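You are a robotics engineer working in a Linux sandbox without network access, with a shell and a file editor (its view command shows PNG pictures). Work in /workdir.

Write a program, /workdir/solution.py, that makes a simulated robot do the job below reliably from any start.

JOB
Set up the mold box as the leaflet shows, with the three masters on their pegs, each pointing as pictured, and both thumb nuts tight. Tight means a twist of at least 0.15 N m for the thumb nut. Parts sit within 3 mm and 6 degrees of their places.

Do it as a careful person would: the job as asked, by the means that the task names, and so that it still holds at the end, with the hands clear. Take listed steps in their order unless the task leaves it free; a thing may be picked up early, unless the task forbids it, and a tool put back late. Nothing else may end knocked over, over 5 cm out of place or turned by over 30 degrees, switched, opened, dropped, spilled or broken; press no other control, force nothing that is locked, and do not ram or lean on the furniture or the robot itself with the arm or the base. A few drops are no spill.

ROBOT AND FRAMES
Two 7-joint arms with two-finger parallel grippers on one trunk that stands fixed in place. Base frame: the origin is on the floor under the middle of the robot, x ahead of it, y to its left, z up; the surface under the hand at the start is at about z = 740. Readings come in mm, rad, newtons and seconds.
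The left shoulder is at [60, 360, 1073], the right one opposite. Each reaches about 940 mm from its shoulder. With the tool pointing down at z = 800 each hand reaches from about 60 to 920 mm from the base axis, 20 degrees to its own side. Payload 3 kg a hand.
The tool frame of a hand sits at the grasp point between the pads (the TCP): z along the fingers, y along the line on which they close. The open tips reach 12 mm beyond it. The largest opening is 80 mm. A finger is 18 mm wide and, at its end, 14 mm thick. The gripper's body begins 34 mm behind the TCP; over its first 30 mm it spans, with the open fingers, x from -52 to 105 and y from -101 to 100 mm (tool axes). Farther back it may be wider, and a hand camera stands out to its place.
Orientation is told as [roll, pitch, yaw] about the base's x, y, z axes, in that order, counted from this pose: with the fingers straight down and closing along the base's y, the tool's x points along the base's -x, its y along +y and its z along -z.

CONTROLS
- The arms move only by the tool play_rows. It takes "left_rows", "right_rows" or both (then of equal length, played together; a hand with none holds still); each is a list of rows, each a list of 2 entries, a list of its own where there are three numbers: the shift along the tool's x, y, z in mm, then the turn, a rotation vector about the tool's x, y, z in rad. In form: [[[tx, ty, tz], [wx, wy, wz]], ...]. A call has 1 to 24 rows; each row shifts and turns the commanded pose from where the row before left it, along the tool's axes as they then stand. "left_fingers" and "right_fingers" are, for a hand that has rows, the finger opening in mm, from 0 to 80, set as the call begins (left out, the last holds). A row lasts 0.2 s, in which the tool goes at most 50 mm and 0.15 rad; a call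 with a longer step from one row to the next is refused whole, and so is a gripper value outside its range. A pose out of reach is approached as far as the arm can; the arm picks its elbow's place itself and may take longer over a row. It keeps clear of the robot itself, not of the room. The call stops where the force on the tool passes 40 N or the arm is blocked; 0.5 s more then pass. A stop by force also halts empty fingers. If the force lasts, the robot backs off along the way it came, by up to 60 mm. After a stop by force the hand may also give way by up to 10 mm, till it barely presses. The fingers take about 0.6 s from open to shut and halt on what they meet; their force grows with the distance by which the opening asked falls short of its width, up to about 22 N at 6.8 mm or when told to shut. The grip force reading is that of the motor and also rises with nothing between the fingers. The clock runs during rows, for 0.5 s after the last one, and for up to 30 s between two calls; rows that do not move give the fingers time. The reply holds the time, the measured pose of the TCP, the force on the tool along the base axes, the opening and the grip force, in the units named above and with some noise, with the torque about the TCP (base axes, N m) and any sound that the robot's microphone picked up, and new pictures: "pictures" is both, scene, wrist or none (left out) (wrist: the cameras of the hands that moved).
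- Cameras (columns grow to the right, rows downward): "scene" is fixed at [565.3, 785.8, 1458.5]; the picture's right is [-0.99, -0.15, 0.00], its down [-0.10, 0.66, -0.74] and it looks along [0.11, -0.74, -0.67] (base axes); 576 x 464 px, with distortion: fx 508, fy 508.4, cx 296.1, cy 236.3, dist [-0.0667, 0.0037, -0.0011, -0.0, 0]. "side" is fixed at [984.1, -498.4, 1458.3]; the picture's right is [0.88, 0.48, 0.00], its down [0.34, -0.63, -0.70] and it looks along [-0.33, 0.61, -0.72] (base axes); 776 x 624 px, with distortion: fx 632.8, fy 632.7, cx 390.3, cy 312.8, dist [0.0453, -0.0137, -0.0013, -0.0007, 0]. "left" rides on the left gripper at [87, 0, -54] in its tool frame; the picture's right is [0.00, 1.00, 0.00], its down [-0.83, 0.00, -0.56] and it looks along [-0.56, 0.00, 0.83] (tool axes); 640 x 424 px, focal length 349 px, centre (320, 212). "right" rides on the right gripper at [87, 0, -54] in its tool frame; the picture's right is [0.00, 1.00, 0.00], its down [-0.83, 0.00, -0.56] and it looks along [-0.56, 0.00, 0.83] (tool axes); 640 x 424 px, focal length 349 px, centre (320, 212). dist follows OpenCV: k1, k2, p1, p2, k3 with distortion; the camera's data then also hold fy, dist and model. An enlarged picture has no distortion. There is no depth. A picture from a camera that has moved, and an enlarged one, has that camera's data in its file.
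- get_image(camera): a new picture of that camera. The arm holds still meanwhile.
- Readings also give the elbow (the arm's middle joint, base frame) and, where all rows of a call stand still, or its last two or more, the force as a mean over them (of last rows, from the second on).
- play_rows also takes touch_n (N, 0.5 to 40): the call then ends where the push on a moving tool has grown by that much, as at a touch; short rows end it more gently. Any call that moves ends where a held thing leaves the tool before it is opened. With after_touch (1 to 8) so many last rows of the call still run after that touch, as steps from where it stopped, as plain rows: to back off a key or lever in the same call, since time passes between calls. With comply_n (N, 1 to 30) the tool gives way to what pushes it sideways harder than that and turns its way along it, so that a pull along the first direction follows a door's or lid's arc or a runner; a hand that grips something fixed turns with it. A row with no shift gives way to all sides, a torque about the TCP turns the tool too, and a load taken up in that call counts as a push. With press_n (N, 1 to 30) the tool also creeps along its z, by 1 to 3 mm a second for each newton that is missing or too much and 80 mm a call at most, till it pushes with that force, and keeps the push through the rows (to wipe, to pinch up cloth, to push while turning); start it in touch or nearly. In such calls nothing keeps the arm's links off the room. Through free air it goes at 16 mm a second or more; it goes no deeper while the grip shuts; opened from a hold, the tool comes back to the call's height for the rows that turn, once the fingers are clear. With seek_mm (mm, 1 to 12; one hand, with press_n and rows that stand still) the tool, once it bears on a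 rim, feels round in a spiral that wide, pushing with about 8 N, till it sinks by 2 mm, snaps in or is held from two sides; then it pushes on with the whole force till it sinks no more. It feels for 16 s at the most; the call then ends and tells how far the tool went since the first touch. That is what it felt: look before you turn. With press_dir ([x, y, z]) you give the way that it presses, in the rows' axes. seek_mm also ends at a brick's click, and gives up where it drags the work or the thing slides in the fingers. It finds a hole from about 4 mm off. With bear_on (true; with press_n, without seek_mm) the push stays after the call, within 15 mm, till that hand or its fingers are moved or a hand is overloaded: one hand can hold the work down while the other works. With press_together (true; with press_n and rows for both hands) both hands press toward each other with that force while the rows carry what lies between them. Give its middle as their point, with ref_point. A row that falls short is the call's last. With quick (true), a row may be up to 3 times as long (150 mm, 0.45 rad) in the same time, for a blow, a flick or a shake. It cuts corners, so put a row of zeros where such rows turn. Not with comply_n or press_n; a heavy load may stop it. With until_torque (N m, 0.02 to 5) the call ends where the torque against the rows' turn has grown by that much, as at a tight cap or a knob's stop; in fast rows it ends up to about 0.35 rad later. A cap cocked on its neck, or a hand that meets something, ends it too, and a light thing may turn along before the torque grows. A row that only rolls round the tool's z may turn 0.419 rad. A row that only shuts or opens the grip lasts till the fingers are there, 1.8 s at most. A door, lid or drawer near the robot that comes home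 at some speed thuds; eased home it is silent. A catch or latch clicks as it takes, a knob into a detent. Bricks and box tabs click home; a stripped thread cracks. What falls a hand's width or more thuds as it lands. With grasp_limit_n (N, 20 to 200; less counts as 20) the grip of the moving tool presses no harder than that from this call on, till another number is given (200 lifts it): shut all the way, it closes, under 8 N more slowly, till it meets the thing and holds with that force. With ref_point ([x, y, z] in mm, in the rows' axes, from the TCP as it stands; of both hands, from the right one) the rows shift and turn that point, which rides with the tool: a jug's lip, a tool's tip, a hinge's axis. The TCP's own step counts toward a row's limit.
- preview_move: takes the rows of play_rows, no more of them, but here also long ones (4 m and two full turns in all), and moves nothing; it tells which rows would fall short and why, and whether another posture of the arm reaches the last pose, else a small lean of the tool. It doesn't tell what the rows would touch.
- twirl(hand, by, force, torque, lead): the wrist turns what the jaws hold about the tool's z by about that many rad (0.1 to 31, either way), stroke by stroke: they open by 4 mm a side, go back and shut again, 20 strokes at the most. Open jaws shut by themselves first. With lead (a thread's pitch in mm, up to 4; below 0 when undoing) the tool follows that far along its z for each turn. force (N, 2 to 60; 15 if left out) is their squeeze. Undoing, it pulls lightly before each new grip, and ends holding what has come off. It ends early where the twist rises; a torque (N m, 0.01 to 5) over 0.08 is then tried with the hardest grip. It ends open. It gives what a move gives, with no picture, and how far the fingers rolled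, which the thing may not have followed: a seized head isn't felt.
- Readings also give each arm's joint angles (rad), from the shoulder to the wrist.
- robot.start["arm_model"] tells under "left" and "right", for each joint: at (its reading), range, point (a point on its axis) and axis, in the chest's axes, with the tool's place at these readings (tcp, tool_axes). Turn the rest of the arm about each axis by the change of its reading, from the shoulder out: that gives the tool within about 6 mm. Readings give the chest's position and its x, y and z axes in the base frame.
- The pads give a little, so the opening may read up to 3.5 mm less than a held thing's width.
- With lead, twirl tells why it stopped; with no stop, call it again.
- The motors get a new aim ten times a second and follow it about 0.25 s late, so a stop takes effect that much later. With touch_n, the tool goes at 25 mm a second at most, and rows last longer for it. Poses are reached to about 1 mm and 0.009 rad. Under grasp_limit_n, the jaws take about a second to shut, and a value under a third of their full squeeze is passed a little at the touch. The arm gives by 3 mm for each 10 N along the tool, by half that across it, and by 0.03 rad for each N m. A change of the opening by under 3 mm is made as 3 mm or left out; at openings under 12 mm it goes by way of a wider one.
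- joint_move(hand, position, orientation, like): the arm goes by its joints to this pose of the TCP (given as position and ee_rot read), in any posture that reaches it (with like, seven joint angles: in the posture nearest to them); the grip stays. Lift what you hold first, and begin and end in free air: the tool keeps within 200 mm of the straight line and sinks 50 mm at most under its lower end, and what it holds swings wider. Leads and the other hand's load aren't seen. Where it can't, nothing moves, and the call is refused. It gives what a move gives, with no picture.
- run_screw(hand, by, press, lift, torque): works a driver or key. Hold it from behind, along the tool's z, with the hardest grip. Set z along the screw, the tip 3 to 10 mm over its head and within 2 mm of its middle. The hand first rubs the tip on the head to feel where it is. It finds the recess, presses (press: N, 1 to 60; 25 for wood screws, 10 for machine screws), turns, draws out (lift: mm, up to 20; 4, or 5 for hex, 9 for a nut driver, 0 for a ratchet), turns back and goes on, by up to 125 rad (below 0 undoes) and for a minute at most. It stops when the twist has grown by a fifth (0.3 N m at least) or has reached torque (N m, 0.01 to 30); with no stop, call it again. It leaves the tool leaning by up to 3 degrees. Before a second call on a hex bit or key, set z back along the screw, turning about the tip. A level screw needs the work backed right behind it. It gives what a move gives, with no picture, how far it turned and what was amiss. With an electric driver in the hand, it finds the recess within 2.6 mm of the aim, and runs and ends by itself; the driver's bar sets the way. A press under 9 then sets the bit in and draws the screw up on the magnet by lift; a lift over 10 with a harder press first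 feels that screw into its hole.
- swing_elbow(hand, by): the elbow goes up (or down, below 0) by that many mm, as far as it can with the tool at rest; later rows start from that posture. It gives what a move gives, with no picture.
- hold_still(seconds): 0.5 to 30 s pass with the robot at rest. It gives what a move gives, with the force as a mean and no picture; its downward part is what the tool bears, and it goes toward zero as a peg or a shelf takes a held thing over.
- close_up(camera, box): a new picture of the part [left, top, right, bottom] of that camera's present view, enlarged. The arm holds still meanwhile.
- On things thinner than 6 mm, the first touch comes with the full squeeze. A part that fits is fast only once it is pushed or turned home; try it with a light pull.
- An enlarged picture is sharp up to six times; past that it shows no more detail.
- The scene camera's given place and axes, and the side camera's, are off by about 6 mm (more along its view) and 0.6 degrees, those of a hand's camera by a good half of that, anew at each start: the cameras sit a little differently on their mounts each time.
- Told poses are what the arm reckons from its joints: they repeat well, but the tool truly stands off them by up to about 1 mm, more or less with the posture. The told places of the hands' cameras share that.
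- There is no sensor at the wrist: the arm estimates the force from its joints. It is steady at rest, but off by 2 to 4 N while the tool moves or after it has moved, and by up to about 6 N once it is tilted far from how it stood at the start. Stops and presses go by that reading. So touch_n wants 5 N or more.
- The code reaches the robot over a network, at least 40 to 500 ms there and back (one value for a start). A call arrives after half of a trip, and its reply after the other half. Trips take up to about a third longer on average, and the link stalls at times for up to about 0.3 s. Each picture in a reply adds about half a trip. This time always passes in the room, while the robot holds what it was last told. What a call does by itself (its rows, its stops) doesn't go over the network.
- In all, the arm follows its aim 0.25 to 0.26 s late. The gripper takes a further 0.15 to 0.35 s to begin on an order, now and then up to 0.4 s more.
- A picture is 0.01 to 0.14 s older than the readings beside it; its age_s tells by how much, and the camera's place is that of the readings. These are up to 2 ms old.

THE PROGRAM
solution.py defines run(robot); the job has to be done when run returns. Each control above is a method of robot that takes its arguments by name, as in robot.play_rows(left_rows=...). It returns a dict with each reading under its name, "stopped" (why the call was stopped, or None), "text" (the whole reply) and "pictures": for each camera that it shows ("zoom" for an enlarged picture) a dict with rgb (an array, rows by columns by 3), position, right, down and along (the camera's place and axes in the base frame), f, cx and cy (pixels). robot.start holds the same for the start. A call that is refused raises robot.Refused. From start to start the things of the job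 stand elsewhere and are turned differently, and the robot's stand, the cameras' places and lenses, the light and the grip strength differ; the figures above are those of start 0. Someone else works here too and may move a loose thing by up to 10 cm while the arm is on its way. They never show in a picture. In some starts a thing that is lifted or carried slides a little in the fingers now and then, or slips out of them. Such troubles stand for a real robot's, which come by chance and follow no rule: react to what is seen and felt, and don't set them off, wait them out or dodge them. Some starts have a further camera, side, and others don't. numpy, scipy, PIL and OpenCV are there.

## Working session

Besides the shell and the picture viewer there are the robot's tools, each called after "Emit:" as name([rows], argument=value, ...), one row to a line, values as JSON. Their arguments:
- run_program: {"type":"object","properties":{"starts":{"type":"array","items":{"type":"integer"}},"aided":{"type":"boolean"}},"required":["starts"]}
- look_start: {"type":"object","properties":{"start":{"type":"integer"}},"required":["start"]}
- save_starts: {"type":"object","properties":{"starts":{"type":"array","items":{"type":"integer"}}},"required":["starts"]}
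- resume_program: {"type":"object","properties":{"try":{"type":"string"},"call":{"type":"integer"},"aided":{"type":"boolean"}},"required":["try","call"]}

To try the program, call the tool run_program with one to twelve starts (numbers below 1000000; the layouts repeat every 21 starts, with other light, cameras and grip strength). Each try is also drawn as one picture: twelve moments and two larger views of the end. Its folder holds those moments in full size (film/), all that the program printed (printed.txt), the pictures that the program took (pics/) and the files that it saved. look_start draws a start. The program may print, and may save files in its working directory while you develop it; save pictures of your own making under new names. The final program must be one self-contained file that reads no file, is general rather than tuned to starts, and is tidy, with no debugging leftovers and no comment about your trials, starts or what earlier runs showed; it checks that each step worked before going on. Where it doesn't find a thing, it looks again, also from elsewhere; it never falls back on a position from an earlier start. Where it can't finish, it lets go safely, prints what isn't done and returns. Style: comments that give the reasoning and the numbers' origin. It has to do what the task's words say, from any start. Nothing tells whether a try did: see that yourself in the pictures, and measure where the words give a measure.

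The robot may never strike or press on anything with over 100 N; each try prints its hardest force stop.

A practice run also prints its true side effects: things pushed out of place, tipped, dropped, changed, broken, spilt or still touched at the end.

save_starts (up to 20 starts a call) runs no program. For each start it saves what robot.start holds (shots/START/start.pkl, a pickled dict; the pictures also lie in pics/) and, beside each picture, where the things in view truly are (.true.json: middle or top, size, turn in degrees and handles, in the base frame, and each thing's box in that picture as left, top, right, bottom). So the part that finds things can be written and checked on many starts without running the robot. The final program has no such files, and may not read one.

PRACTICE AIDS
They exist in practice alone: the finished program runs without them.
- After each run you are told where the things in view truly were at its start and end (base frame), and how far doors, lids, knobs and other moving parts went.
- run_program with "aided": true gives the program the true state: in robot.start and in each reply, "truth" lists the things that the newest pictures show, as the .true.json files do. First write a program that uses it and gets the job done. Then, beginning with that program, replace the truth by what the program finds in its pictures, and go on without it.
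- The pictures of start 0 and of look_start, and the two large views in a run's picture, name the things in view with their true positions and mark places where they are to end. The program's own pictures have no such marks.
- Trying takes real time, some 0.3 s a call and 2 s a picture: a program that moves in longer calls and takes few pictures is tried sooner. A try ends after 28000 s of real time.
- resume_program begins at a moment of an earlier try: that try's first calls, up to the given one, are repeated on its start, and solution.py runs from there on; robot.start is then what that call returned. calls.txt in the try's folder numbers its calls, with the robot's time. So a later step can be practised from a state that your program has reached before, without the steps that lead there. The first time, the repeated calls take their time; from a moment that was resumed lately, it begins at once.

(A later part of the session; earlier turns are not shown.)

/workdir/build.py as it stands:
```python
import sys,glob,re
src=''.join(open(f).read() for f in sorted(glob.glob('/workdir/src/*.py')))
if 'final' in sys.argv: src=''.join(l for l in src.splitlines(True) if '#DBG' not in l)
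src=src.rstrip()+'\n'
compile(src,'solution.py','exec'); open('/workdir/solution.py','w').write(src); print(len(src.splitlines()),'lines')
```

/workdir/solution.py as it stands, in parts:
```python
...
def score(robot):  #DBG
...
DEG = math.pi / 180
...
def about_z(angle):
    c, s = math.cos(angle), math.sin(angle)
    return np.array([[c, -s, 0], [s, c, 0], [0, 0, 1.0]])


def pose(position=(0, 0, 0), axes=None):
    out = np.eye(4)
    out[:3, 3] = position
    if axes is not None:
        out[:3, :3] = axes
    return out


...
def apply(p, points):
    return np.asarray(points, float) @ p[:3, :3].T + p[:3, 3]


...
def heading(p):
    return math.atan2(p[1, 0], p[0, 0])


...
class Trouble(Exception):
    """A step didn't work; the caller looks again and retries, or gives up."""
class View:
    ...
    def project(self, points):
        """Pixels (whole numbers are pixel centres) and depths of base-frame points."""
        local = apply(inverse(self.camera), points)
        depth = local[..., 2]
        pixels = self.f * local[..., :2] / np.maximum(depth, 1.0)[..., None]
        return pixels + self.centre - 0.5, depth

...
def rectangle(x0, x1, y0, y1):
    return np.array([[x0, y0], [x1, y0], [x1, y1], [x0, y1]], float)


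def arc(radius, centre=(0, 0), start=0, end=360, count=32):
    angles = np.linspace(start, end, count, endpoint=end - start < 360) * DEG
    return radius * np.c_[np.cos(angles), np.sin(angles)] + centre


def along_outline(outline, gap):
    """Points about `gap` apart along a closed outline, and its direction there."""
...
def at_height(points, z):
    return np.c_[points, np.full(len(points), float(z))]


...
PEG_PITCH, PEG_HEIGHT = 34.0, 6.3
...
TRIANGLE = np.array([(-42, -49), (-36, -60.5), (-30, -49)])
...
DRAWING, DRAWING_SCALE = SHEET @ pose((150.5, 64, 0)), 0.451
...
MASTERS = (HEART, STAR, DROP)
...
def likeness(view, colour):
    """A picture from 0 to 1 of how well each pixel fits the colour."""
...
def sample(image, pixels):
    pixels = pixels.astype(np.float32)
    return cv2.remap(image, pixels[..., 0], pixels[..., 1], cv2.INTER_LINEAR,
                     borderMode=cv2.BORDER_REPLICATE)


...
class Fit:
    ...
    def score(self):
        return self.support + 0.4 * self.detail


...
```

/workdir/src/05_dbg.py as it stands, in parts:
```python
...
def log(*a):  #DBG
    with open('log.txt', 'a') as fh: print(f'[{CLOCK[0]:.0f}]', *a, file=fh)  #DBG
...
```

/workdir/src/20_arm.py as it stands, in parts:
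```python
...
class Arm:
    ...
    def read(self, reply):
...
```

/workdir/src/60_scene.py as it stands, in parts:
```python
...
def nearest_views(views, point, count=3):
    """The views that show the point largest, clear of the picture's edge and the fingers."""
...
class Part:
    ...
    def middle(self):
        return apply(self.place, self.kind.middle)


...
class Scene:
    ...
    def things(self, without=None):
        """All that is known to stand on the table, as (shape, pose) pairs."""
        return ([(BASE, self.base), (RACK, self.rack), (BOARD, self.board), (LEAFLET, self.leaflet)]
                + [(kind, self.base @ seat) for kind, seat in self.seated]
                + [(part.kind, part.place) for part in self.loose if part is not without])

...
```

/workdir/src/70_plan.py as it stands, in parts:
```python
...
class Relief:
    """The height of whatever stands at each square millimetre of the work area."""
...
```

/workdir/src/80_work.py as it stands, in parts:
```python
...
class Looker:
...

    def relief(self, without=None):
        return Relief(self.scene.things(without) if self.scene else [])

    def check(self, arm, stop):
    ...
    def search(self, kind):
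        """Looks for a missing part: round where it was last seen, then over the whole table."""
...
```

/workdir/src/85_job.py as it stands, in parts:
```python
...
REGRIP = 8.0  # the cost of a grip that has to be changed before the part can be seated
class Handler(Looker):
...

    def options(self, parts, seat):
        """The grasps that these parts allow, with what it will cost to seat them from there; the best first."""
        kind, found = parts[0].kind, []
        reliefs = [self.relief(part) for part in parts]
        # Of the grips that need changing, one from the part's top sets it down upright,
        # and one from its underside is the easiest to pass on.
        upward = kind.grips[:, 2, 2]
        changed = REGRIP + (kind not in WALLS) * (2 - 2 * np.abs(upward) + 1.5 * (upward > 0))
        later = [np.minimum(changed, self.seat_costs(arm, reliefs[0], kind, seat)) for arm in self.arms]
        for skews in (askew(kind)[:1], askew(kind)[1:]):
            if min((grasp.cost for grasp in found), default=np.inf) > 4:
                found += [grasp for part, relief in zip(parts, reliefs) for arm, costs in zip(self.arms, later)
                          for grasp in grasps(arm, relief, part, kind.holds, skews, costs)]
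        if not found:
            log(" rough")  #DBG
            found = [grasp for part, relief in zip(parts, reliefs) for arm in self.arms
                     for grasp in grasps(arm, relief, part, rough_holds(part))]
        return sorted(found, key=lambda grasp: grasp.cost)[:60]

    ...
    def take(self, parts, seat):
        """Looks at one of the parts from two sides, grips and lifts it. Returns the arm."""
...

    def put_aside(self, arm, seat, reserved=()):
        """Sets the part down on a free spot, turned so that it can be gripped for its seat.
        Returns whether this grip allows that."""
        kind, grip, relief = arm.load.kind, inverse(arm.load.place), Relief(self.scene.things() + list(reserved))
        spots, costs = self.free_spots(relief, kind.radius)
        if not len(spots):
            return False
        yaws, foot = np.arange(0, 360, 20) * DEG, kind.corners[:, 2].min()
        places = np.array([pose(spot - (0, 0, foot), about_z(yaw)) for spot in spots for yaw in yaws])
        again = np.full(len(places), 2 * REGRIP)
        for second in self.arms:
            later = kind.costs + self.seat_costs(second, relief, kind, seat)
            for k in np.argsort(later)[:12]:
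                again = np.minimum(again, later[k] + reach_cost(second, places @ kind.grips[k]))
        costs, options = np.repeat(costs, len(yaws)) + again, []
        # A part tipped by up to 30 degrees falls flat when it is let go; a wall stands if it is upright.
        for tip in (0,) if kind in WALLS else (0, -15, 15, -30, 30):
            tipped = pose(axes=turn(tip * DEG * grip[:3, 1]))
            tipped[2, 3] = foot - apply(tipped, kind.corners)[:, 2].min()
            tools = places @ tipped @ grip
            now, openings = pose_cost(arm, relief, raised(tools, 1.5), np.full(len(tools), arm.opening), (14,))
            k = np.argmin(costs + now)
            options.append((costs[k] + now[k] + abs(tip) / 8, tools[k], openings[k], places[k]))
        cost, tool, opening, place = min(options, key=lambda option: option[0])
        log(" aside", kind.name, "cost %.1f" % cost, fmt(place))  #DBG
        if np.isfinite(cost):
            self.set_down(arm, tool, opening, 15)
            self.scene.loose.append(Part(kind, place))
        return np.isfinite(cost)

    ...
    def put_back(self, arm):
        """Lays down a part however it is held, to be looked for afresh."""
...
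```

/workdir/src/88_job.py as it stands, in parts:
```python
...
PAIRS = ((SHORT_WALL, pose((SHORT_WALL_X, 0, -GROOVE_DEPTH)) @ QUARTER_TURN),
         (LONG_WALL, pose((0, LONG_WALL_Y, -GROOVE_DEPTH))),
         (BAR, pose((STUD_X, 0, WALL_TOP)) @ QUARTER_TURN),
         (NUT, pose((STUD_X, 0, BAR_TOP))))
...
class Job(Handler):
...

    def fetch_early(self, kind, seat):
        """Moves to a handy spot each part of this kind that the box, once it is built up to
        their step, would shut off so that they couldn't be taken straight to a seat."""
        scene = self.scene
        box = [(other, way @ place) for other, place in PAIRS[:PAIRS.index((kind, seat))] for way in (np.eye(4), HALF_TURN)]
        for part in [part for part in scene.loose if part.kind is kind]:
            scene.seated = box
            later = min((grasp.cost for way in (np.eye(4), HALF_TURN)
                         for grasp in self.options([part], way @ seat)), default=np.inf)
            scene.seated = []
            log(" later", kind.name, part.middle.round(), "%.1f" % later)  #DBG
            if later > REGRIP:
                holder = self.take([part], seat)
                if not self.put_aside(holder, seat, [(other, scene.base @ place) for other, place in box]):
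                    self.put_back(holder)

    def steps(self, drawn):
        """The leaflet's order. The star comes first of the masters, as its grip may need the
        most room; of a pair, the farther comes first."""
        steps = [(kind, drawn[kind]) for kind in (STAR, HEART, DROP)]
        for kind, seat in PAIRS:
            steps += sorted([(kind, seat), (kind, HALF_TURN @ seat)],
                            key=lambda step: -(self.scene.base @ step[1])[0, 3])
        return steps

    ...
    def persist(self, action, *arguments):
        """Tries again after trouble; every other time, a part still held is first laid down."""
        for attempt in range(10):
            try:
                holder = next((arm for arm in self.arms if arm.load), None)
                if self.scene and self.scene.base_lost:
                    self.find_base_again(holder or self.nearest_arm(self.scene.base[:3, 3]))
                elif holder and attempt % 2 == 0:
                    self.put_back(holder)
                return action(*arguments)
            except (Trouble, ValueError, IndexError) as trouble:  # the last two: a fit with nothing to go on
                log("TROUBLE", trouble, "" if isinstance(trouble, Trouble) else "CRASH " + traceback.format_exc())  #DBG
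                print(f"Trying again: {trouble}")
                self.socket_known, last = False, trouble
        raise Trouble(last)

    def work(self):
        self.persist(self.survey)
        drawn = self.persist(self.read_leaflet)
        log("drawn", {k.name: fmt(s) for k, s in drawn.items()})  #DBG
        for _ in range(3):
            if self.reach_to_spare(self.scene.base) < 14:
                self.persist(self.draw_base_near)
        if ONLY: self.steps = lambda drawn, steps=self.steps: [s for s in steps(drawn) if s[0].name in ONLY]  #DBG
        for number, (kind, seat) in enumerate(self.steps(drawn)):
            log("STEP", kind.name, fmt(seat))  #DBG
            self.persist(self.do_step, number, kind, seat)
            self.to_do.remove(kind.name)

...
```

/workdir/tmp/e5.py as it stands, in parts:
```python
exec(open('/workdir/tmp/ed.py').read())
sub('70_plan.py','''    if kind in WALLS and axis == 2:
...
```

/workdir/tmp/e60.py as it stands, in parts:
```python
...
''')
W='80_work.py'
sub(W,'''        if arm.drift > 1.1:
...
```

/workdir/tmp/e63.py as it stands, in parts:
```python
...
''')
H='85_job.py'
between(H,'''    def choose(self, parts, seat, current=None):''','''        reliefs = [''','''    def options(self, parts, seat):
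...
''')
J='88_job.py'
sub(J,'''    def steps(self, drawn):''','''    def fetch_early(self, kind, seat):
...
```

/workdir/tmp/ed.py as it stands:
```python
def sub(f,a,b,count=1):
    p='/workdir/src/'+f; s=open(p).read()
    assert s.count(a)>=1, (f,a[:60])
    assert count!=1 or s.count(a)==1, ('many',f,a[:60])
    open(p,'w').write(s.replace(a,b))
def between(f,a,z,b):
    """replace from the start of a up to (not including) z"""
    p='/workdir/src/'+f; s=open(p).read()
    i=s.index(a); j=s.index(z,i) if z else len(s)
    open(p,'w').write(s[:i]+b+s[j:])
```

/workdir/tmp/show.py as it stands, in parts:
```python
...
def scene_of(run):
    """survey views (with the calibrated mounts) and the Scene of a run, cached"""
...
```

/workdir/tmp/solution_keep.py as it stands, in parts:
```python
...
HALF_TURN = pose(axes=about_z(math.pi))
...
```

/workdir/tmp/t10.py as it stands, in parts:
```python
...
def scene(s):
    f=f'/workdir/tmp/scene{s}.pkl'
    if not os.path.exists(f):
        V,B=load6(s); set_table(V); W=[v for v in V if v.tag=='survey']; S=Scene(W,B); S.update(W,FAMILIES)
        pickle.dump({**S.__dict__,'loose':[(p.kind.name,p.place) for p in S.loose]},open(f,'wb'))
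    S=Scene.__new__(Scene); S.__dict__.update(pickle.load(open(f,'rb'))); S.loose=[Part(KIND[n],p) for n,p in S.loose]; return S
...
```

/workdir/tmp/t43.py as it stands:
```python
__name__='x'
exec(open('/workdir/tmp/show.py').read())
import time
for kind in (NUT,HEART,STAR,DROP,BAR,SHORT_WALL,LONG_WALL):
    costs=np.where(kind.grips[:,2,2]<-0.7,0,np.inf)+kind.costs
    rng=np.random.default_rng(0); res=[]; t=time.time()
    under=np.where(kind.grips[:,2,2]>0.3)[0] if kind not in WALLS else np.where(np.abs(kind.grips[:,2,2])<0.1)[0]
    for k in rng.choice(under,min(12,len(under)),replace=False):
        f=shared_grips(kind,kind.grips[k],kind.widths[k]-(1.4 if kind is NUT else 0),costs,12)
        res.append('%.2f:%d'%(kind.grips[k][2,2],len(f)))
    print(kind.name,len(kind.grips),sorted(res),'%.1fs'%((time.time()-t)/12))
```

```bash
cd /workdir && export OMP_NUM_THREADS=1 OPENBLAS_NUM_THREADS=1 && cat > tmp/e1.py <<'EOF'
exec(open('/workdir/tmp/ed.py').read())
sub('80_work.py','''    def relief(self, without=None):
        return Relief(self.scene.things(without) if self.scene else [])
''','''    def relief(self, without=None, to_come=()):
        return Relief(self.scene.things(without) + list(to_come) if self.scene else [])
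''')
sub('85_job.py','def options(self, parts, seat):','def options(self, parts, seat, to_come=()):')
sub('85_job.py','reliefs = [self.relief(part) for part in parts]','reliefs = [self.relief(part, to_come) for part in parts]')
sub('85_job.py','def put_aside(self, arm, seat, reserved=()):','def put_aside(self, arm, seat, to_come=()):')
sub('85_job.py','Relief(self.scene.things() + list(reserved))','self.relief(None, to_come)')
between('88_job.py','    def fetch_early(','    def steps(','''    def fetch_early(self, number):
        """Moves to a handy spot each part of this pair that would be much harder to
        grip, or couldn't be gripped at all, behind the box as it will stand by then."""
        scene, (kind, seat), ways = self.scene, PAIRS[number], (np.eye(4), HALF_TURN)
        box = [(other, scene.base @ way @ place) for other, place in PAIRS[:number] for way in ways]
        if kind in scene.last_seen:
            self.search(kind)
        for part in [part for part in scene.loose if part.kind is kind]:
            now, later = (min((grasp.cost for way in ways for grasp in self.options([part], way @ seat, to_come)),
                              default=np.inf) for to_come in ((), box))
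            log(" later", kind.name, part.middle.round(), "%.1f > %.1f" % (now, later))  #DBG
            if later > max(now + 2, REGRIP):
                holder = self.take([part], seat)
                if not self.put_aside(holder, seat, box):
                    self.put_back(holder)

''')
sub('88_job.py','''        """Tries again after trouble; every other time, a part still held is first laid down."""''','''        """Tries again after trouble. A part still held is first laid down, but a step of
        the leaflet goes on with it every other time."""''')
sub('88_job.py','''                elif holder and attempt % 2 == 0:
''','''                if holder and (attempt % 2 == 0 or action != self.do_step):
''')
sub('88_job.py','''                self.persist(self.draw_base_near)
''','''                self.persist(self.draw_base_near)
        for number in (2, 3):
            self.persist(self.fetch_early, number)
''')
EOF
python tmp/e1.py && python build.py && grep -n "last_seen" src/*.py && python tmp/t43.py; python tmp/t41.py 021_start106 021_start107; cat tmp/t41.py
```

```text
2520 lines
src/60_scene.py:148:        self.base, self.base_lost, self.seated, self.last_seen = base, False, [], {}
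src/60_scene.py:200:        self.last_seen[part.kind] = part.middle
src/80_work.py:47:        self.scene.last_seen[load.kind] = apply(arm.at, load.middle) * (1, 1, 0) + (0, 0, BASE_TOP)
src/80_work.py:236:        point, support = self.scene.last_seen.pop(kind, None), 0
src/85_job.py:185:        self.scene.last_seen[kind] = tool[:3, 3]
src/88_job.py:96:        if kind in scene.last_seen:
src/88_job.py:262:                scene.last_seen[NUT] = point
thumb nut 2880 ['0.31:0', '0.31:6', '0.41:0', '0.50:0', '0.50:6', '0.67:12', '0.74:10', '0.87:12', '0.95:12', '0.95:12', '0.98:12', '0.99:12'] 0.2s
heart 960 ['0.41:0', '0.50:12', '0.59:0', '0.59:6', '0.67:4', '0.87:12', '0.87:12', '0.95:12', '0.95:12', '0.98:12', '0.98:12', '0.99:12'] 0.1s
star 900 ['0.31:0', '0.41:0', '0.41:5', '0.50:0', '0.59:0', '0.59:0', '0.67:2', '0.81:12', '0.81:12', '0.95:12', '0.95:12', '0.99:6'] 0.1s
drop 960 ['0.41:0', '0.50:0', '0.59:0', '0.59:0', '0.67:0', '0.87:12', '0.87:12', '0.95:12', '0.95:8', '0.98:12', '0.98:12', '0.99:12'] 0.1s
clamp bar 1788 ['0.31:12', '0.41:12', '0.41:12', '0.50:12', '0.59:12', '0.59:12', '0.67:12', '0.81:12', '0.81:12', '0.95:12', '0.95:12', '0.99:12'] 0.1s
short wall 1730 ['0.00:0', '0.00:0', '0.00:0', '0.00:0', '0.00:12', '0.00:12', '0.00:12', '0.00:12', '0.00:12', '0.00:12', '0.00:12', '0.00:12'] 0.0s
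long wall 1938 ['0.00:0', '0.00:0', '0.00:0', '0.00:0', '0.00:12', '0.00:12', '0.00:12', '0.00:12', '0.00:12', '0.00:12', '0.00:12', '0.00:12'] 0.0s
021_start106 13 [[0.0, 0.0], [0.49900001287460327, 0.026000000536441803], [0.10999999940395355, 0.07199999690055847], [0.23199999332427979, 0.0], [0.03400000184774399, 0.032999999821186066], [0.31200000643730164, 0.0], [0.012000000104308128, -0.0]] [('heart', -34, -90), ('star', 0, 90), ('drop', 34, 90)]
021_start106 15 [[1.0, 0.0], [1.0, 0.0], [0.27399998903274536, 0.13699999451637268], [1.0, 0.0], [0.4880000054836273, 0.11999999731779099], [1.0, 0.0], [0.27799999713897705, 0.13899999856948853]] [('heart', -34, 180), ('star', 0, 0), ('drop', 34, 0)]
021_start107 13 [[0.3330000042915344, 0.0], [1.0, 0.0], [0.05000000074505806, 0.032999999821186066], [1.0, 0.0], [0.08100000023841858, 0.07500000298023224], [1.0, 0.0], [0.08799999952316284, 0.05700000002980232]] [('heart', -34, 0), ('star', 0, 90), ('drop', 34, 90)]
021_start107 15 [[0.3330000042915344, 0.0], [1.0, 0.0], [0.0729999989271164, 0.05400000140070915], [1.0, 0.0], [0.11900000274181366, 0.11699999868869781], [1.0, 0.0], [0.12600000202655792, 0.10999999940395355]] [('heart', -34, 0), ('star', 0, -90), ('drop', 34, 90)]
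021_start107 17 [[1.0, 0.0], [1.0, 0.0], [0.22599999606609344, 0.10999999940395355], [1.0, 0.0], [0.289000004529953, 0.10899999737739563], [1.0, 0.0], [0.07400000095367432, 0.04899999871850014]] [('heart', -34, 180), ('star', 0, 0), ('drop', 34, -90)]
import sys
__name__='x'
exec(open('/workdir/tmp/show.py').read())
import inspect,re
src=open('/workdir/solution.py').read()
code=src[src.index('def read_drawing'):src.index('def nearest_views')].replace('        if sorted(scores)[-2] >','        OUT.append(np.round(sorted(scores)[::-1][:2],3).tolist())\n        if False and sorted(scores)[-2] >')
exec(code)
for run in sys.argv[1:]:
    V,sc=scene_of(run)
    for n,v in V.items():
        if 12<n<19 and v.f>500 and np.linalg.norm(v.project((sc.leaflet@DRAWING)[:3,3])[0]-v.size/2)<80:
            OUT=[]; s=read_drawing(v,sc.leaflet)
            print(run,n,OUT,[(k.name,int(p[0,3]),round(heading(p)/DEG)) for k,p in s.items()])
```

```bash
cd /workdir && export OMP_NUM_THREADS=1 OPENBLAS_NUM_THREADS=1 && cat > tmp/e1.py <<'EOF'
exec(open('/workdir/tmp/ed.py').read())
sub('88_job.py','''        if kind in scene.last_seen:
''','''        if sum(part.kind is kind for part in scene.loose) < 2:
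''')
EOF
python tmp/e1.py; python build.py; cat tmp/show.py; python tmp/show.py 021_start107 f13 f15 f17 f12; grep -n "LEAFLET\|DRAWING" src/40_parts.py
```

```text
2520 lines
"""show.py RUN n1 n2 ... : crops of views with the noted fits drawn; prefix f = full view"""
import sys
exec(open('/workdir/tmp/off.py').read())
KIND={k.name:k for k in MASTERS+(SHORT_WALL,LONG_WALL,BAR,NUT)}; KIND['base']=BASE
def stream(f):
    out=[]
    try:
        with open(f,'rb') as fh:
            while True: out.append(pickle.load(fh))
    except (EOFError,FileNotFoundError): pass
    return out
def rundir(run): return sorted(glob.glob(f'/workdir/runs/{run}'))[-1]
def views(run,ns=None):
    out={}
    for d in stream(rundir(run)+'/views.pkl'):
        if ns is None or d['number'] in ns:
            v=View.__new__(View); v.__dict__.update(d); v.rgb=cv2.imdecode(d['png'],1).astype(np.float32); v.cache={}; out[d['number']]=v
    return out
def notes(run): return stream(rundir(run)+'/notes.pkl')
def crop(v,items,S=330,bare=False):
    if not items: return cv2.resize(bgr(v),(S*3//2,S))
    k,p=items[0]; px=v.project(apply(p,k.corners))[0]; c=np.clip(px.mean(0),0,v.size); r=min(212,max(np.ptp(px,axis=0).max()*0.7,30)); sc=S/(2*r)
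    w=copy.copy(v); M=np.array([[sc,0,-(c[0]-r+.5)*sc+sc/2-.5],[0,sc,-(c[1]-r+.5)*sc+sc/2-.5]])
    im=cv2.warpAffine(bgr(v),M,(S,S),flags=cv2.INTER_CUBIC)
    for k,p in ([] if bare else items):
        pts,_,_,kk=k.seen_edges(p,v,fingers_in(v))
        for q,t in zip(v.project(pts)[0],kk): cv2.circle(im,tuple(np.round((M@[*q,1])*16).astype(int).tolist()),14,{1:(0,255,0),0:(255,255,0),-1:(255,0,255)}[t],-1,cv2.LINE_AA,4)
    return im
if __name__=='__main__':
    run=sys.argv[1]; A=sys.argv[2:]; V=views(run,[int(a.lstrip('fbB')) for a in A]); N=notes(run); ims=[]
    for a in A:
        n=int(a.lstrip('fbB')); it=[(KIND[d.get('kind','base')],d['place']) for d in N if d['number']==n and ('kind' in d)!=(a[0]=='B')][-1:]
        ims.append(bgr(V[n]) if a[0]=='f' else crop(V[n],it,bare=a[0]=='b'))
    mont(ims,2 if A[0][0]=='f' else 4,'/workdir/tmp/m1.png',None,A)
def scene_of(run):
    """survey views (with the calibrated mounts) and the Scene of a run, cached"""
    f='/workdir/tmp/scene_%s.pkl'%run
    V=views(run); mount={}; table={}
    for n,v in V.items():
        if n>=12: mount[v.hand]=inverse(v.tool)@v.camera
        if v.table is not None: table[v.hand]=v.table
    for n in range(12):
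        v=V[n]; v.table=table[v.hand]
        if v.hand in mount: v.camera=v.tool@mount[v.hand]
    import os
    if os.path.exists(f): d=pickle.load(open(f,'rb'))
    else:
        S=[V[n] for n in range(8)]; base=fit(BASE,find_base(S),S,FLAT,(3,1.5,.8)).place; sc=Scene(S,base)
        d=dict(base=base,board=sc.board,rack=sc.rack,leaflet=sc.leaflet,table_edge=sc.table_edge); pickle.dump(d,open(f,'wb'))
    sc=Scene.__new__(Scene); sc.__dict__.update(d); sc.loose=[]; sc.seated=[]; sc.last_seen={}; sc.base_lost=False
    return V,sc
52:DRAWING, DRAWING_SCALE = SHEET @ pose((150.5, 64, 0)), 0.451
56:    edge = marking(rectangle(-102, 102, -68, 68) * DRAWING_SCALE, 0, 1.5)
57:    edge[:, :3] = apply(DRAWING, edge[:, :3])
63:LEAFLET = leaflet_shape()
```

View /workdir/tmp/m1.png

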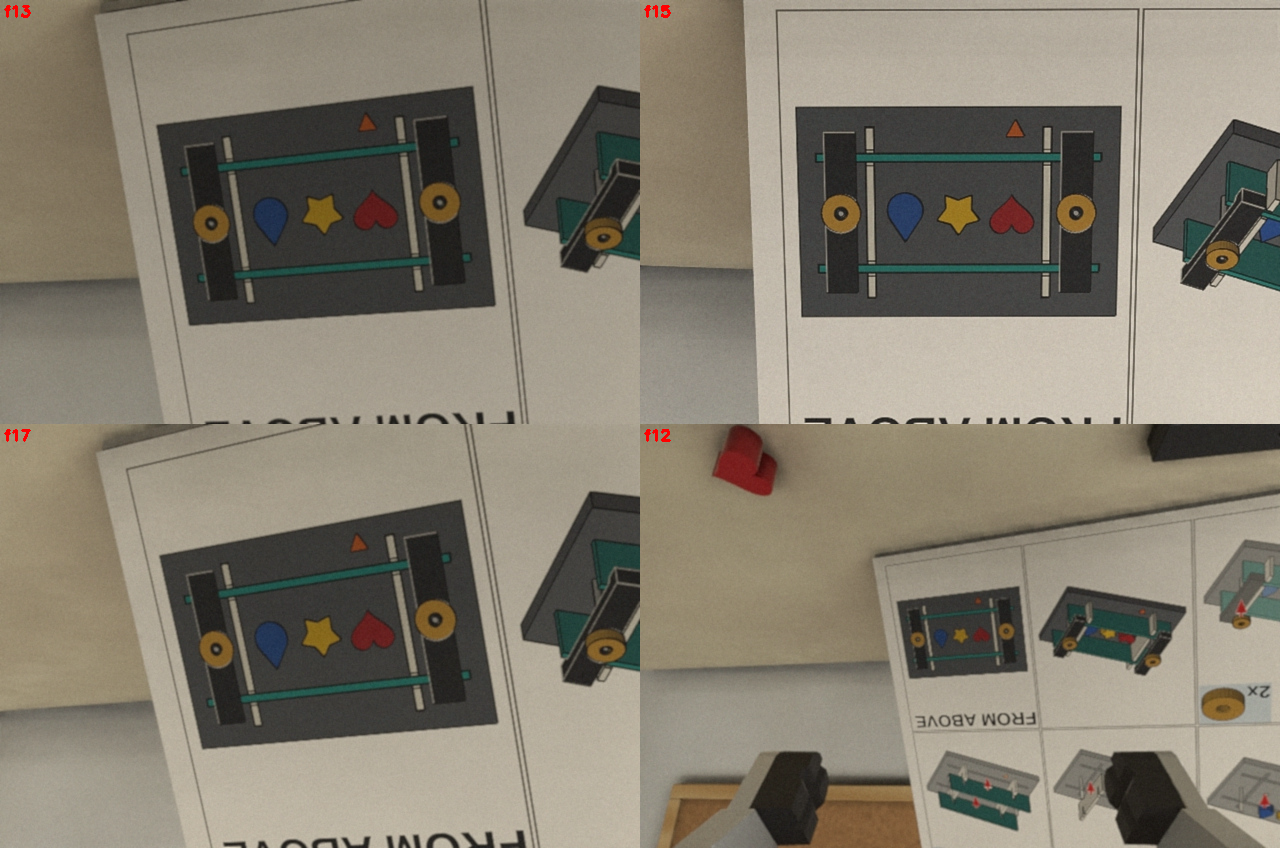

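```bash
cd /workdir && export OMP_NUM_THREADS=1 OPENBLAS_NUM_THREADS=1 && for d in runs/*; do l=$(grep -h "\] drawn" $d/log.txt 2>/dev/null | head -1 | sed 's/.*drawn //; s/0\.0 0\.0 | -\?0\.0 -\?0\.0//g'); [ -n "$l" ] && echo "L$(( ${d##*start} % 21 )) $(basename $d) $l"; done | sort -V | awk '{k=$1; $2=""; c[$0]++} END{for(x in c) print x, c[x]}' | sort -V; sed -n 1,66p src/40_parts.py
```

```text
L0  {'heart': '(-34.0 180.0)', 'star': '(0.0 0.0)', 'drop': '(34.0 0.0)'} 2
L1  {'heart': '(-34.0 180.0)', 'star': '(0.0 0.0)', 'drop': '(34.0 0.0)'} 3
L2  {'heart': '(-34.0 180.0)', 'star': '(0.0 0.0)', 'drop': '(34.0 0.0)'} 2
L3  {'heart': '(-34.0 180.0)', 'star': '(0.0 0.0)', 'drop': '(34.0 0.0)'} 1
L4  {'heart': '(-34.0 180.0)', 'star': '(0.0 0.0)', 'drop': '(34.0 0.0)'} 1
L5  {'heart': '(-34.0 180.0)', 'star': '(0.0 0.0)', 'drop': '(34.0 0.0)'} 1
L6  {'heart': '(-34.0 180.0)', 'star': '(0.0 0.0)', 'drop': '(34.0 0.0)'} 1
L7  {'heart': '(-34.0 180.0)', 'star': '(0.0 0.0)', 'drop': '(34.0 0.0)'} 1
L8  {'heart': '(-34.0 180.0)', 'star': '(0.0 0.0)', 'drop': '(34.0 0.0)'} 2
L9  {'heart': '(-34.0 180.0)', 'star': '(0.0 0.0)', 'drop': '(34.0 0.0)'} 2
L10  {'heart': '(-34.0 180.0)', 'star': '(0.0 0.0)', 'drop': '(34.0 0.0)'} 1
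L11  {'heart': '(-34.0 180.0)', 'star': '(0.0 0.0)', 'drop': '(34.0 0.0)'} 2
L12  {'heart': '(-34.0 180.0)', 'star': '(0.0 0.0)', 'drop': '(34.0 0.0)'} 1
L13  {'heart': '(-34.0 180.0)', 'star': '(0.0 0.0)', 'drop': '(34.0 0.0)'} 1
L14  {'heart': '(-34.0 180.0)', 'star': '(0.0 0.0)', 'drop': '(34.0 0.0)'} 1
L15  {'heart': '(-34.0 180.0)', 'star': '(0.0 0.0)', 'drop': '(34.0 0.0)'} 1
L16  {'heart': '(-34.0 180.0)', 'star': '(0.0 0.0)', 'drop': '(34.0 0.0)'} 4
L17  {'heart': '(-34.0 180.0)', 'star': '(0.0 0.0)', 'drop': '(34.0 0.0)'} 2
L18  {'heart': '(-34.0 180.0)', 'star': '(0.0 0.0)', 'drop': '(34.0 0.0)'} 2
L19  {'heart': '(-34.0 180.0)', 'star': '(0.0 0.0)', 'drop': '(34.0 0.0)'} 2
L20  {'heart': '(-34.0 180.0)', 'star': '(0.0 0.0)', 'drop': '(34.0 0.0)'} 2
# ---------------------------------------------------------------------------
# The things of the job. All sizes are measured in rectified hand-camera pictures.
# ---------------------------------------------------------------------------

# The base's frame lies in the middle of its top face: x along its length, FRONT at -y.
BASE_TOP = TABLE_Z + 16
PEG_PITCH, PEG_HEIGHT = 34.0, 6.3
STUD_X, STUD_HEIGHT = 75.0, 63.0
SHORT_WALL_X, LONG_WALL_Y, GROOVE_DEPTH = 56.0, 36.0, 8.0
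WALL_HEIGHT, WALL_THICKNESS = 48.0, 5.0
WALL_TOP = WALL_HEIGHT - GROOVE_DEPTH
BAR_TOP = WALL_TOP + 9.5
TRIANGLE = np.array([(-42, -49), (-36, -60.5), (-30, -49)])
# A prism drawn in x and z: its outline's y becomes z, its height runs along -y.
UPRIGHT = pose(axes=turn((math.pi / 2, 0, 0)))


def mirrored(half):
    """A closed outline from its right half, given from the bottom up."""
    half = np.asarray(half, float)
    return np.r_[half, (half * (-1, 1))[::-1][half[::-1, 0] > 0]]


def block(x0, x1, y0, y1, z0, z1):
    return Prism(rectangle(min(x0, x1), max(x0, x1), min(y0, y1), max(y0, y1)), z0, z1)


def base_shape():
    x, y, w = SHORT_WALL_X, LONG_WALL_Y, 2.9  # half a groove's width at its rim
    quarter = np.array([(x + w, y - w), (90.6, y - w), (90.6, y + w), (x + w, y + w),
                        (x + w, 55.6), (x - w, 55.6), (x - w, y + w)])
    rims = [rectangle(w - x, x - w, w - y, y - w), mirrored(np.r_[(quarter * (1, -1))[::-1], quarter])]
    pegs = [k * PEG_PITCH for k in (-1, 0, 1)]
    prisms = [block(-102, 102, -68, 68, -16, 0)]
    prisms += [Prism(arc(3.0, (u, 0), count=16), 0, STUD_HEIGHT - 1) for u in (-STUD_X, STUD_X)]
    prisms += [block(u - 2.9, u + 2.9, -2.9, 2.9, 0, PEG_HEIGHT - 1.2) for u in pegs]
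    marks = [marking(rim, 0, 3) for rim in rims] + [marking(TRIANGLE, 0, 1.5)]
    marks += [marking(rectangle(u - 2, u + 2, -2, 2), PEG_HEIGHT, 2) for u in pegs]
    return Shape(prisms, 3, None, marks, edged=3)


BASE = base_shape()
# The rack's and the board's frames lie on the table under their middles.
RACK = Shape([block(-105, 105, -105, 105, 0, 14)], 4, "wood")
RACK_SLOTS = (-81, -27, 27, 81)  # short, long, short, long wall; they stand 5 mm up
BOARD = Shape([block(-105, 105, -90, 90, 0, 8)]
              + [block(20, 100, v - 3.8, v + 3.8, 8, 16) for v in (-25, 25)]
              + [Prism(arc(2.5, (-15, v), count=12), 8, 16) for v in (-35, 35)], 4, "wood", edged=1)
# The leaflet's frame lies under the middle of its foot, x to the reader's right. The
# A3 sheet leans back 30 degrees; its drawing "from above" is at 0.451 of full size.
SHEET = pose((0, 0, 5), turn((60 * DEG, 0, 0)))
DRAWING, DRAWING_SCALE = SHEET @ pose((150.5, 64, 0)), 0.451


def leaflet_shape():
    edge = marking(rectangle(-102, 102, -68, 68) * DRAWING_SCALE, 0, 1.5)
    edge[:, :3] = apply(DRAWING, edge[:, :3])
    for k in (3, 6, 9):
        edge[:, k:k + 3] = edge[:, k:k + 3] @ SHEET[:3, :3].T
    return Shape([Prism(rectangle(-210, 210, 0, 297), -0.5, 0, SHEET)], 6, None, [edge])


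LEAFLET = leaflet_shape()
HALF_TURN = pose(axes=about_z(math.pi))
```

```bash
cd /workdir && export OMP_NUM_THREADS=1 OPENBLAS_NUM_THREADS=1 && cat > tmp/e1.py <<'EOF'
exec(open('/workdir/tmp/ed.py').read())
between('60_scene.py','def read_drawing(','def nearest_views(','''def drawing_map(view, leaflet):
    """The homography from the base's x and y to the picture, by the corners of the base as it is drawn."""
    corners = rectangle(-102, 102, -68, 68).astype(np.float32)
    expected = view.project(apply(leaflet @ DRAWING, at_height(DRAWING_SCALE * corners, 0)))[0]
    # The print is about a third as bright as the paper.
    light = cv2.blur(view.rgb.max(2), (3, 3))
    dark = cv2.morphologyEx((light < 0.62 * np.percentile(light, 85)).astype(np.uint8), cv2.MORPH_OPEN, np.ones((3, 3)))
    for outline in cv2.findContours(dark, cv2.RETR_LIST, cv2.CHAIN_APPROX_SIMPLE)[0]:
        found = cv2.approxPolyDP(cv2.convexHull(outline), 12, True)[:, 0].astype(np.float32)
        distances = np.linalg.norm(expected[:, None] - found, axis=2)
        if len(found) == 4 and distances.min(1).max() < 0.2 * np.linalg.norm(expected[0] - expected[2]):
            return cv2.getPerspectiveTransform(corners, found[np.argmin(distances, 1)])
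    raise Trouble("the leaflet's drawing is not in view")


def read_drawing(view, leaflet):
    """Each master's seat on the base as the leaflet's drawing from above has it."""
    mapping, front = drawing_map(view, leaflet), np.eye(4)
    slips = np.mgrid[-3:4, -3:4].reshape(2, -1, 1).transpose(1, 2, 0) / 2  # up to 1.5 mm each way

    def mean(image, points, seat):
        drawn = apply(front @ seat, at_height((points + slips).reshape(-1, 2), 0))[:, :2]
        return sample(image, cv2.perspectiveTransform(drawn.reshape(len(slips), -1, 2), mapping)).mean(1)

    def clear_best(options, score):
        scores = [np.max(score(option)) for option in options]
        if sorted(scores)[-2] > 0.75 * max(scores) - 0.01:
            raise Trouble("the leaflet's drawing is not clear")
        return options[np.argmax(scores)]

    # The triangle tells which way round the base is drawn.
    core = (TRIANGLE + 2 * TRIANGLE.mean(0)) / 3
    front = clear_best([np.eye(4), HALF_TURN], lambda way: mean(likeness(view, "orange"), core, way))
    seats, light = {}, view.rgb.max(2) / view.table.max()
    for kind in MASTERS:
        # Colour tells the peg. It blurs more than brightness, which tells the way it points.
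        peg = clear_best([pose((k * PEG_PITCH, 0, 0)) for k in (-1, 0, 1)],
                         lambda seat: mean(likeness(view, kind.colour), arc(4), seat))
        rim, ways = along_outline(kind.prisms[0].outline, 1.0)
        outward = ways[:, ::-1] * (1, -1)
        seats[kind] = clear_best([peg @ pose(axes=about_z(q * math.pi / 2)) for q in range(4)],
                                 lambda seat: mean(light, rim - 1.6 * outward, seat)
                                 - mean(light, rim + 0.3 * outward, seat))
    return seats


''')
EOF
python tmp/e1.py; python build.py; cat > tmp/t41.py <<'EOF'
import sys
__name__='x'
exec(open('/workdir/tmp/show.py').read())
import inspect,re
src=open('/workdir/solution.py').read()
code=src[src.index('def read_drawing'):src.index('def nearest_views')].replace('        if sorted(scores)[-2] >','        OUT.append("%.2f/%.2f"%tuple(sorted(scores)[::-1][:2]))\n        if False and sorted(scores)[-2] >')
exec(code)
_v=views
def views(run,ns=None): return _v(run,range(20))
for run in sys.argv[1:]:
  try:
    V,sc=scene_of(run)
    for n,v in V.items():
        if 12<n<19 and v.f>500 and np.linalg.norm(v.project((sc.leaflet@DRAWING)[:3,3])[0]-v.size/2)<80:
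          try:
            OUT=[]; s=read_drawing(v,sc.leaflet)
            print(run,n,' '.join(OUT),[(int(p[0,3]),round(heading(p)/DEG)) for k,p in s.items()])
          except Trouble as t: print(run,n,t)
  except Exception as e: print(run,'ERR',repr(e))
EOF
python tmp/t41.py $(ls runs | grep -E '^0(1[5-9]|2)' )
```

```text
2533 lines
015_start1 ERR KeyError(0)
016_start10 13 1.00/0.00 1.00/0.00 0.29/0.14 1.00/0.00 0.49/0.11 1.00/0.00 0.26/0.11 [(-34, 180), (0, 0), (34, 0)]
016_start11 13 1.00/0.00 1.00/0.00 0.20/0.10 1.00/0.00 0.35/0.10 1.00/0.00 0.16/0.07 [(-34, 180), (0, 0), (34, 0)]
016_start11 15 1.00/0.00 1.00/0.00 0.25/0.13 1.00/0.00 0.44/0.11 1.00/0.00 0.19/0.08 [(-34, 180), (0, 0), (34, 0)]
016_start11 17 1.00/0.00 1.00/0.00 0.21/0.11 1.00/0.00 0.38/0.10 1.00/0.00 0.17/0.06 [(-34, 180), (0, 0), (34, 0)]
016_start15 13 1.00/0.00 1.00/0.00 0.35/0.18 1.00/0.00 0.58/0.11 1.00/0.00 0.26/0.08 [(-34, 180), (0, 0), (34, 0)]
016_start16 13 1.00/0.00 1.00/0.00 0.35/0.17 1.00/0.00 0.58/0.14 1.00/0.00 0.33/0.15 [(-34, 180), (0, 0), (34, 0)]
016_start19 13 1.00/0.00 1.00/0.00 0.24/0.12 1.00/0.00 0.40/0.10 1.00/0.00 0.21/0.09 [(-34, 180), (0, 0), (34, 0)]
016_start20 13 1.00/0.00 1.00/0.00 0.27/0.13 1.00/0.00 0.47/0.11 1.00/0.00 0.25/0.10 [(-34, 180), (0, 0), (34, 0)]
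016_start8 13 1.00/0.00 1.00/0.00 0.24/0.12 1.00/0.00 0.42/0.10 1.00/0.00 0.22/0.10 [(-34, 180), (0, 0), (34, 0)]
016_start9 13 1.00/0.00 1.00/0.00 0.33/0.16 1.00/0.00 0.51/0.10 1.00/0.00 0.29/0.12 [(-34, 180), (0, 0), (34, 0)]
017_start10 ERR KeyError(0)
018_start10 ERR KeyError(0)
019_start11 13 1.00/0.00 1.00/0.00 0.21/0.11 1.00/0.00 0.37/0.10 1.00/0.00 0.16/0.08 [(-34, 180), (0, 0), (34, 0)]
019_start16 13 1.00/0.00 1.00/0.00 0.35/0.17 1.00/0.00 0.59/0.14 1.00/0.00 0.32/0.12 [(-34, 180), (0, 0), (34, 0)]
019_start8 13 1.00/0.00 1.00/0.00 0.24/0.12 1.00/0.00 0.42/0.10 1.00/0.00 0.23/0.10 [(-34, 180), (0, 0), (34, 0)]
019_start9 13 1.00/0.00 1.00/0.00 0.33/0.16 1.00/0.00 0.52/0.11 1.00/0.00 0.29/0.12 [(-34, 180), (0, 0), (34, 0)]
020_start19 ERR KeyError(0)
021_start100 13 1.00/0.00 1.00/0.00 0.31/0.16 1.00/0.00 0.55/0.13 1.00/0.00 0.30/0.15 [(-34, 180), (0, 0), (34, 0)]
021_start101 13 1.00/0.00 1.00/0.00 0.34/0.17 1.00/0.00 0.57/0.13 1.00/0.00 0.27/0.11 [(-34, 180), (0, 0), (34, 0)]
021_start102 13 1.00/0.00 1.00/0.00 0.34/0.17 1.00/0.00 0.54/0.11 1.00/0.00 0.25/0.09 [(-34, 180), (0, 0), (34, 0)]
021_start103 13 1.00/0.00 1.00/0.00 0.25/0.12 1.00/0.00 0.43/0.11 1.00/0.00 0.22/0.11 [(-34, 180), (0, 0), (34, 0)]
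021_start104 13 1.00/0.00 1.00/0.00 0.28/0.13 1.00/0.00 0.46/0.10 1.00/0.00 0.25/0.11 [(-34, 180), (0, 0), (34, 0)]
021_start105 13 1.00/0.00 1.00/0.00 0.27/0.13 1.00/0.00 0.45/0.10 1.00/0.00 0.23/0.10 [(-34, 180), (0, 0), (34, 0)]
021_start106 13 1.00/0.00 1.00/0.00 0.28/0.14 1.00/0.00 0.49/0.11 1.00/0.00 0.29/0.11 [(-34, 180), (0, 0), (34, 0)]
021_start106 15 1.00/0.00 1.00/0.00 0.27/0.14 1.00/0.00 0.48/0.11 1.00/0.00 0.29/0.14 [(-34, 180), (0, 0), (34, 0)]
021_start107 13 1.00/0.00 1.00/0.00 0.22/0.11 1.00/0.00 0.38/0.09 1.00/0.00 0.18/0.08 [(-34, 180), (0, 0), (34, 0)]
021_start107 15 1.00/0.00 1.00/0.00 0.33/0.16 1.00/0.00 0.57/0.13 1.00/0.00 0.30/0.13 [(-34, 180), (0, 0), (34, 0)]
021_start107 17 1.00/0.00 1.00/0.00 0.23/0.12 1.00/0.00 0.39/0.10 1.00/0.00 0.20/0.10 [(-34, 180), (0, 0), (34, 0)]
022_start105 ERR KeyError(0)
```

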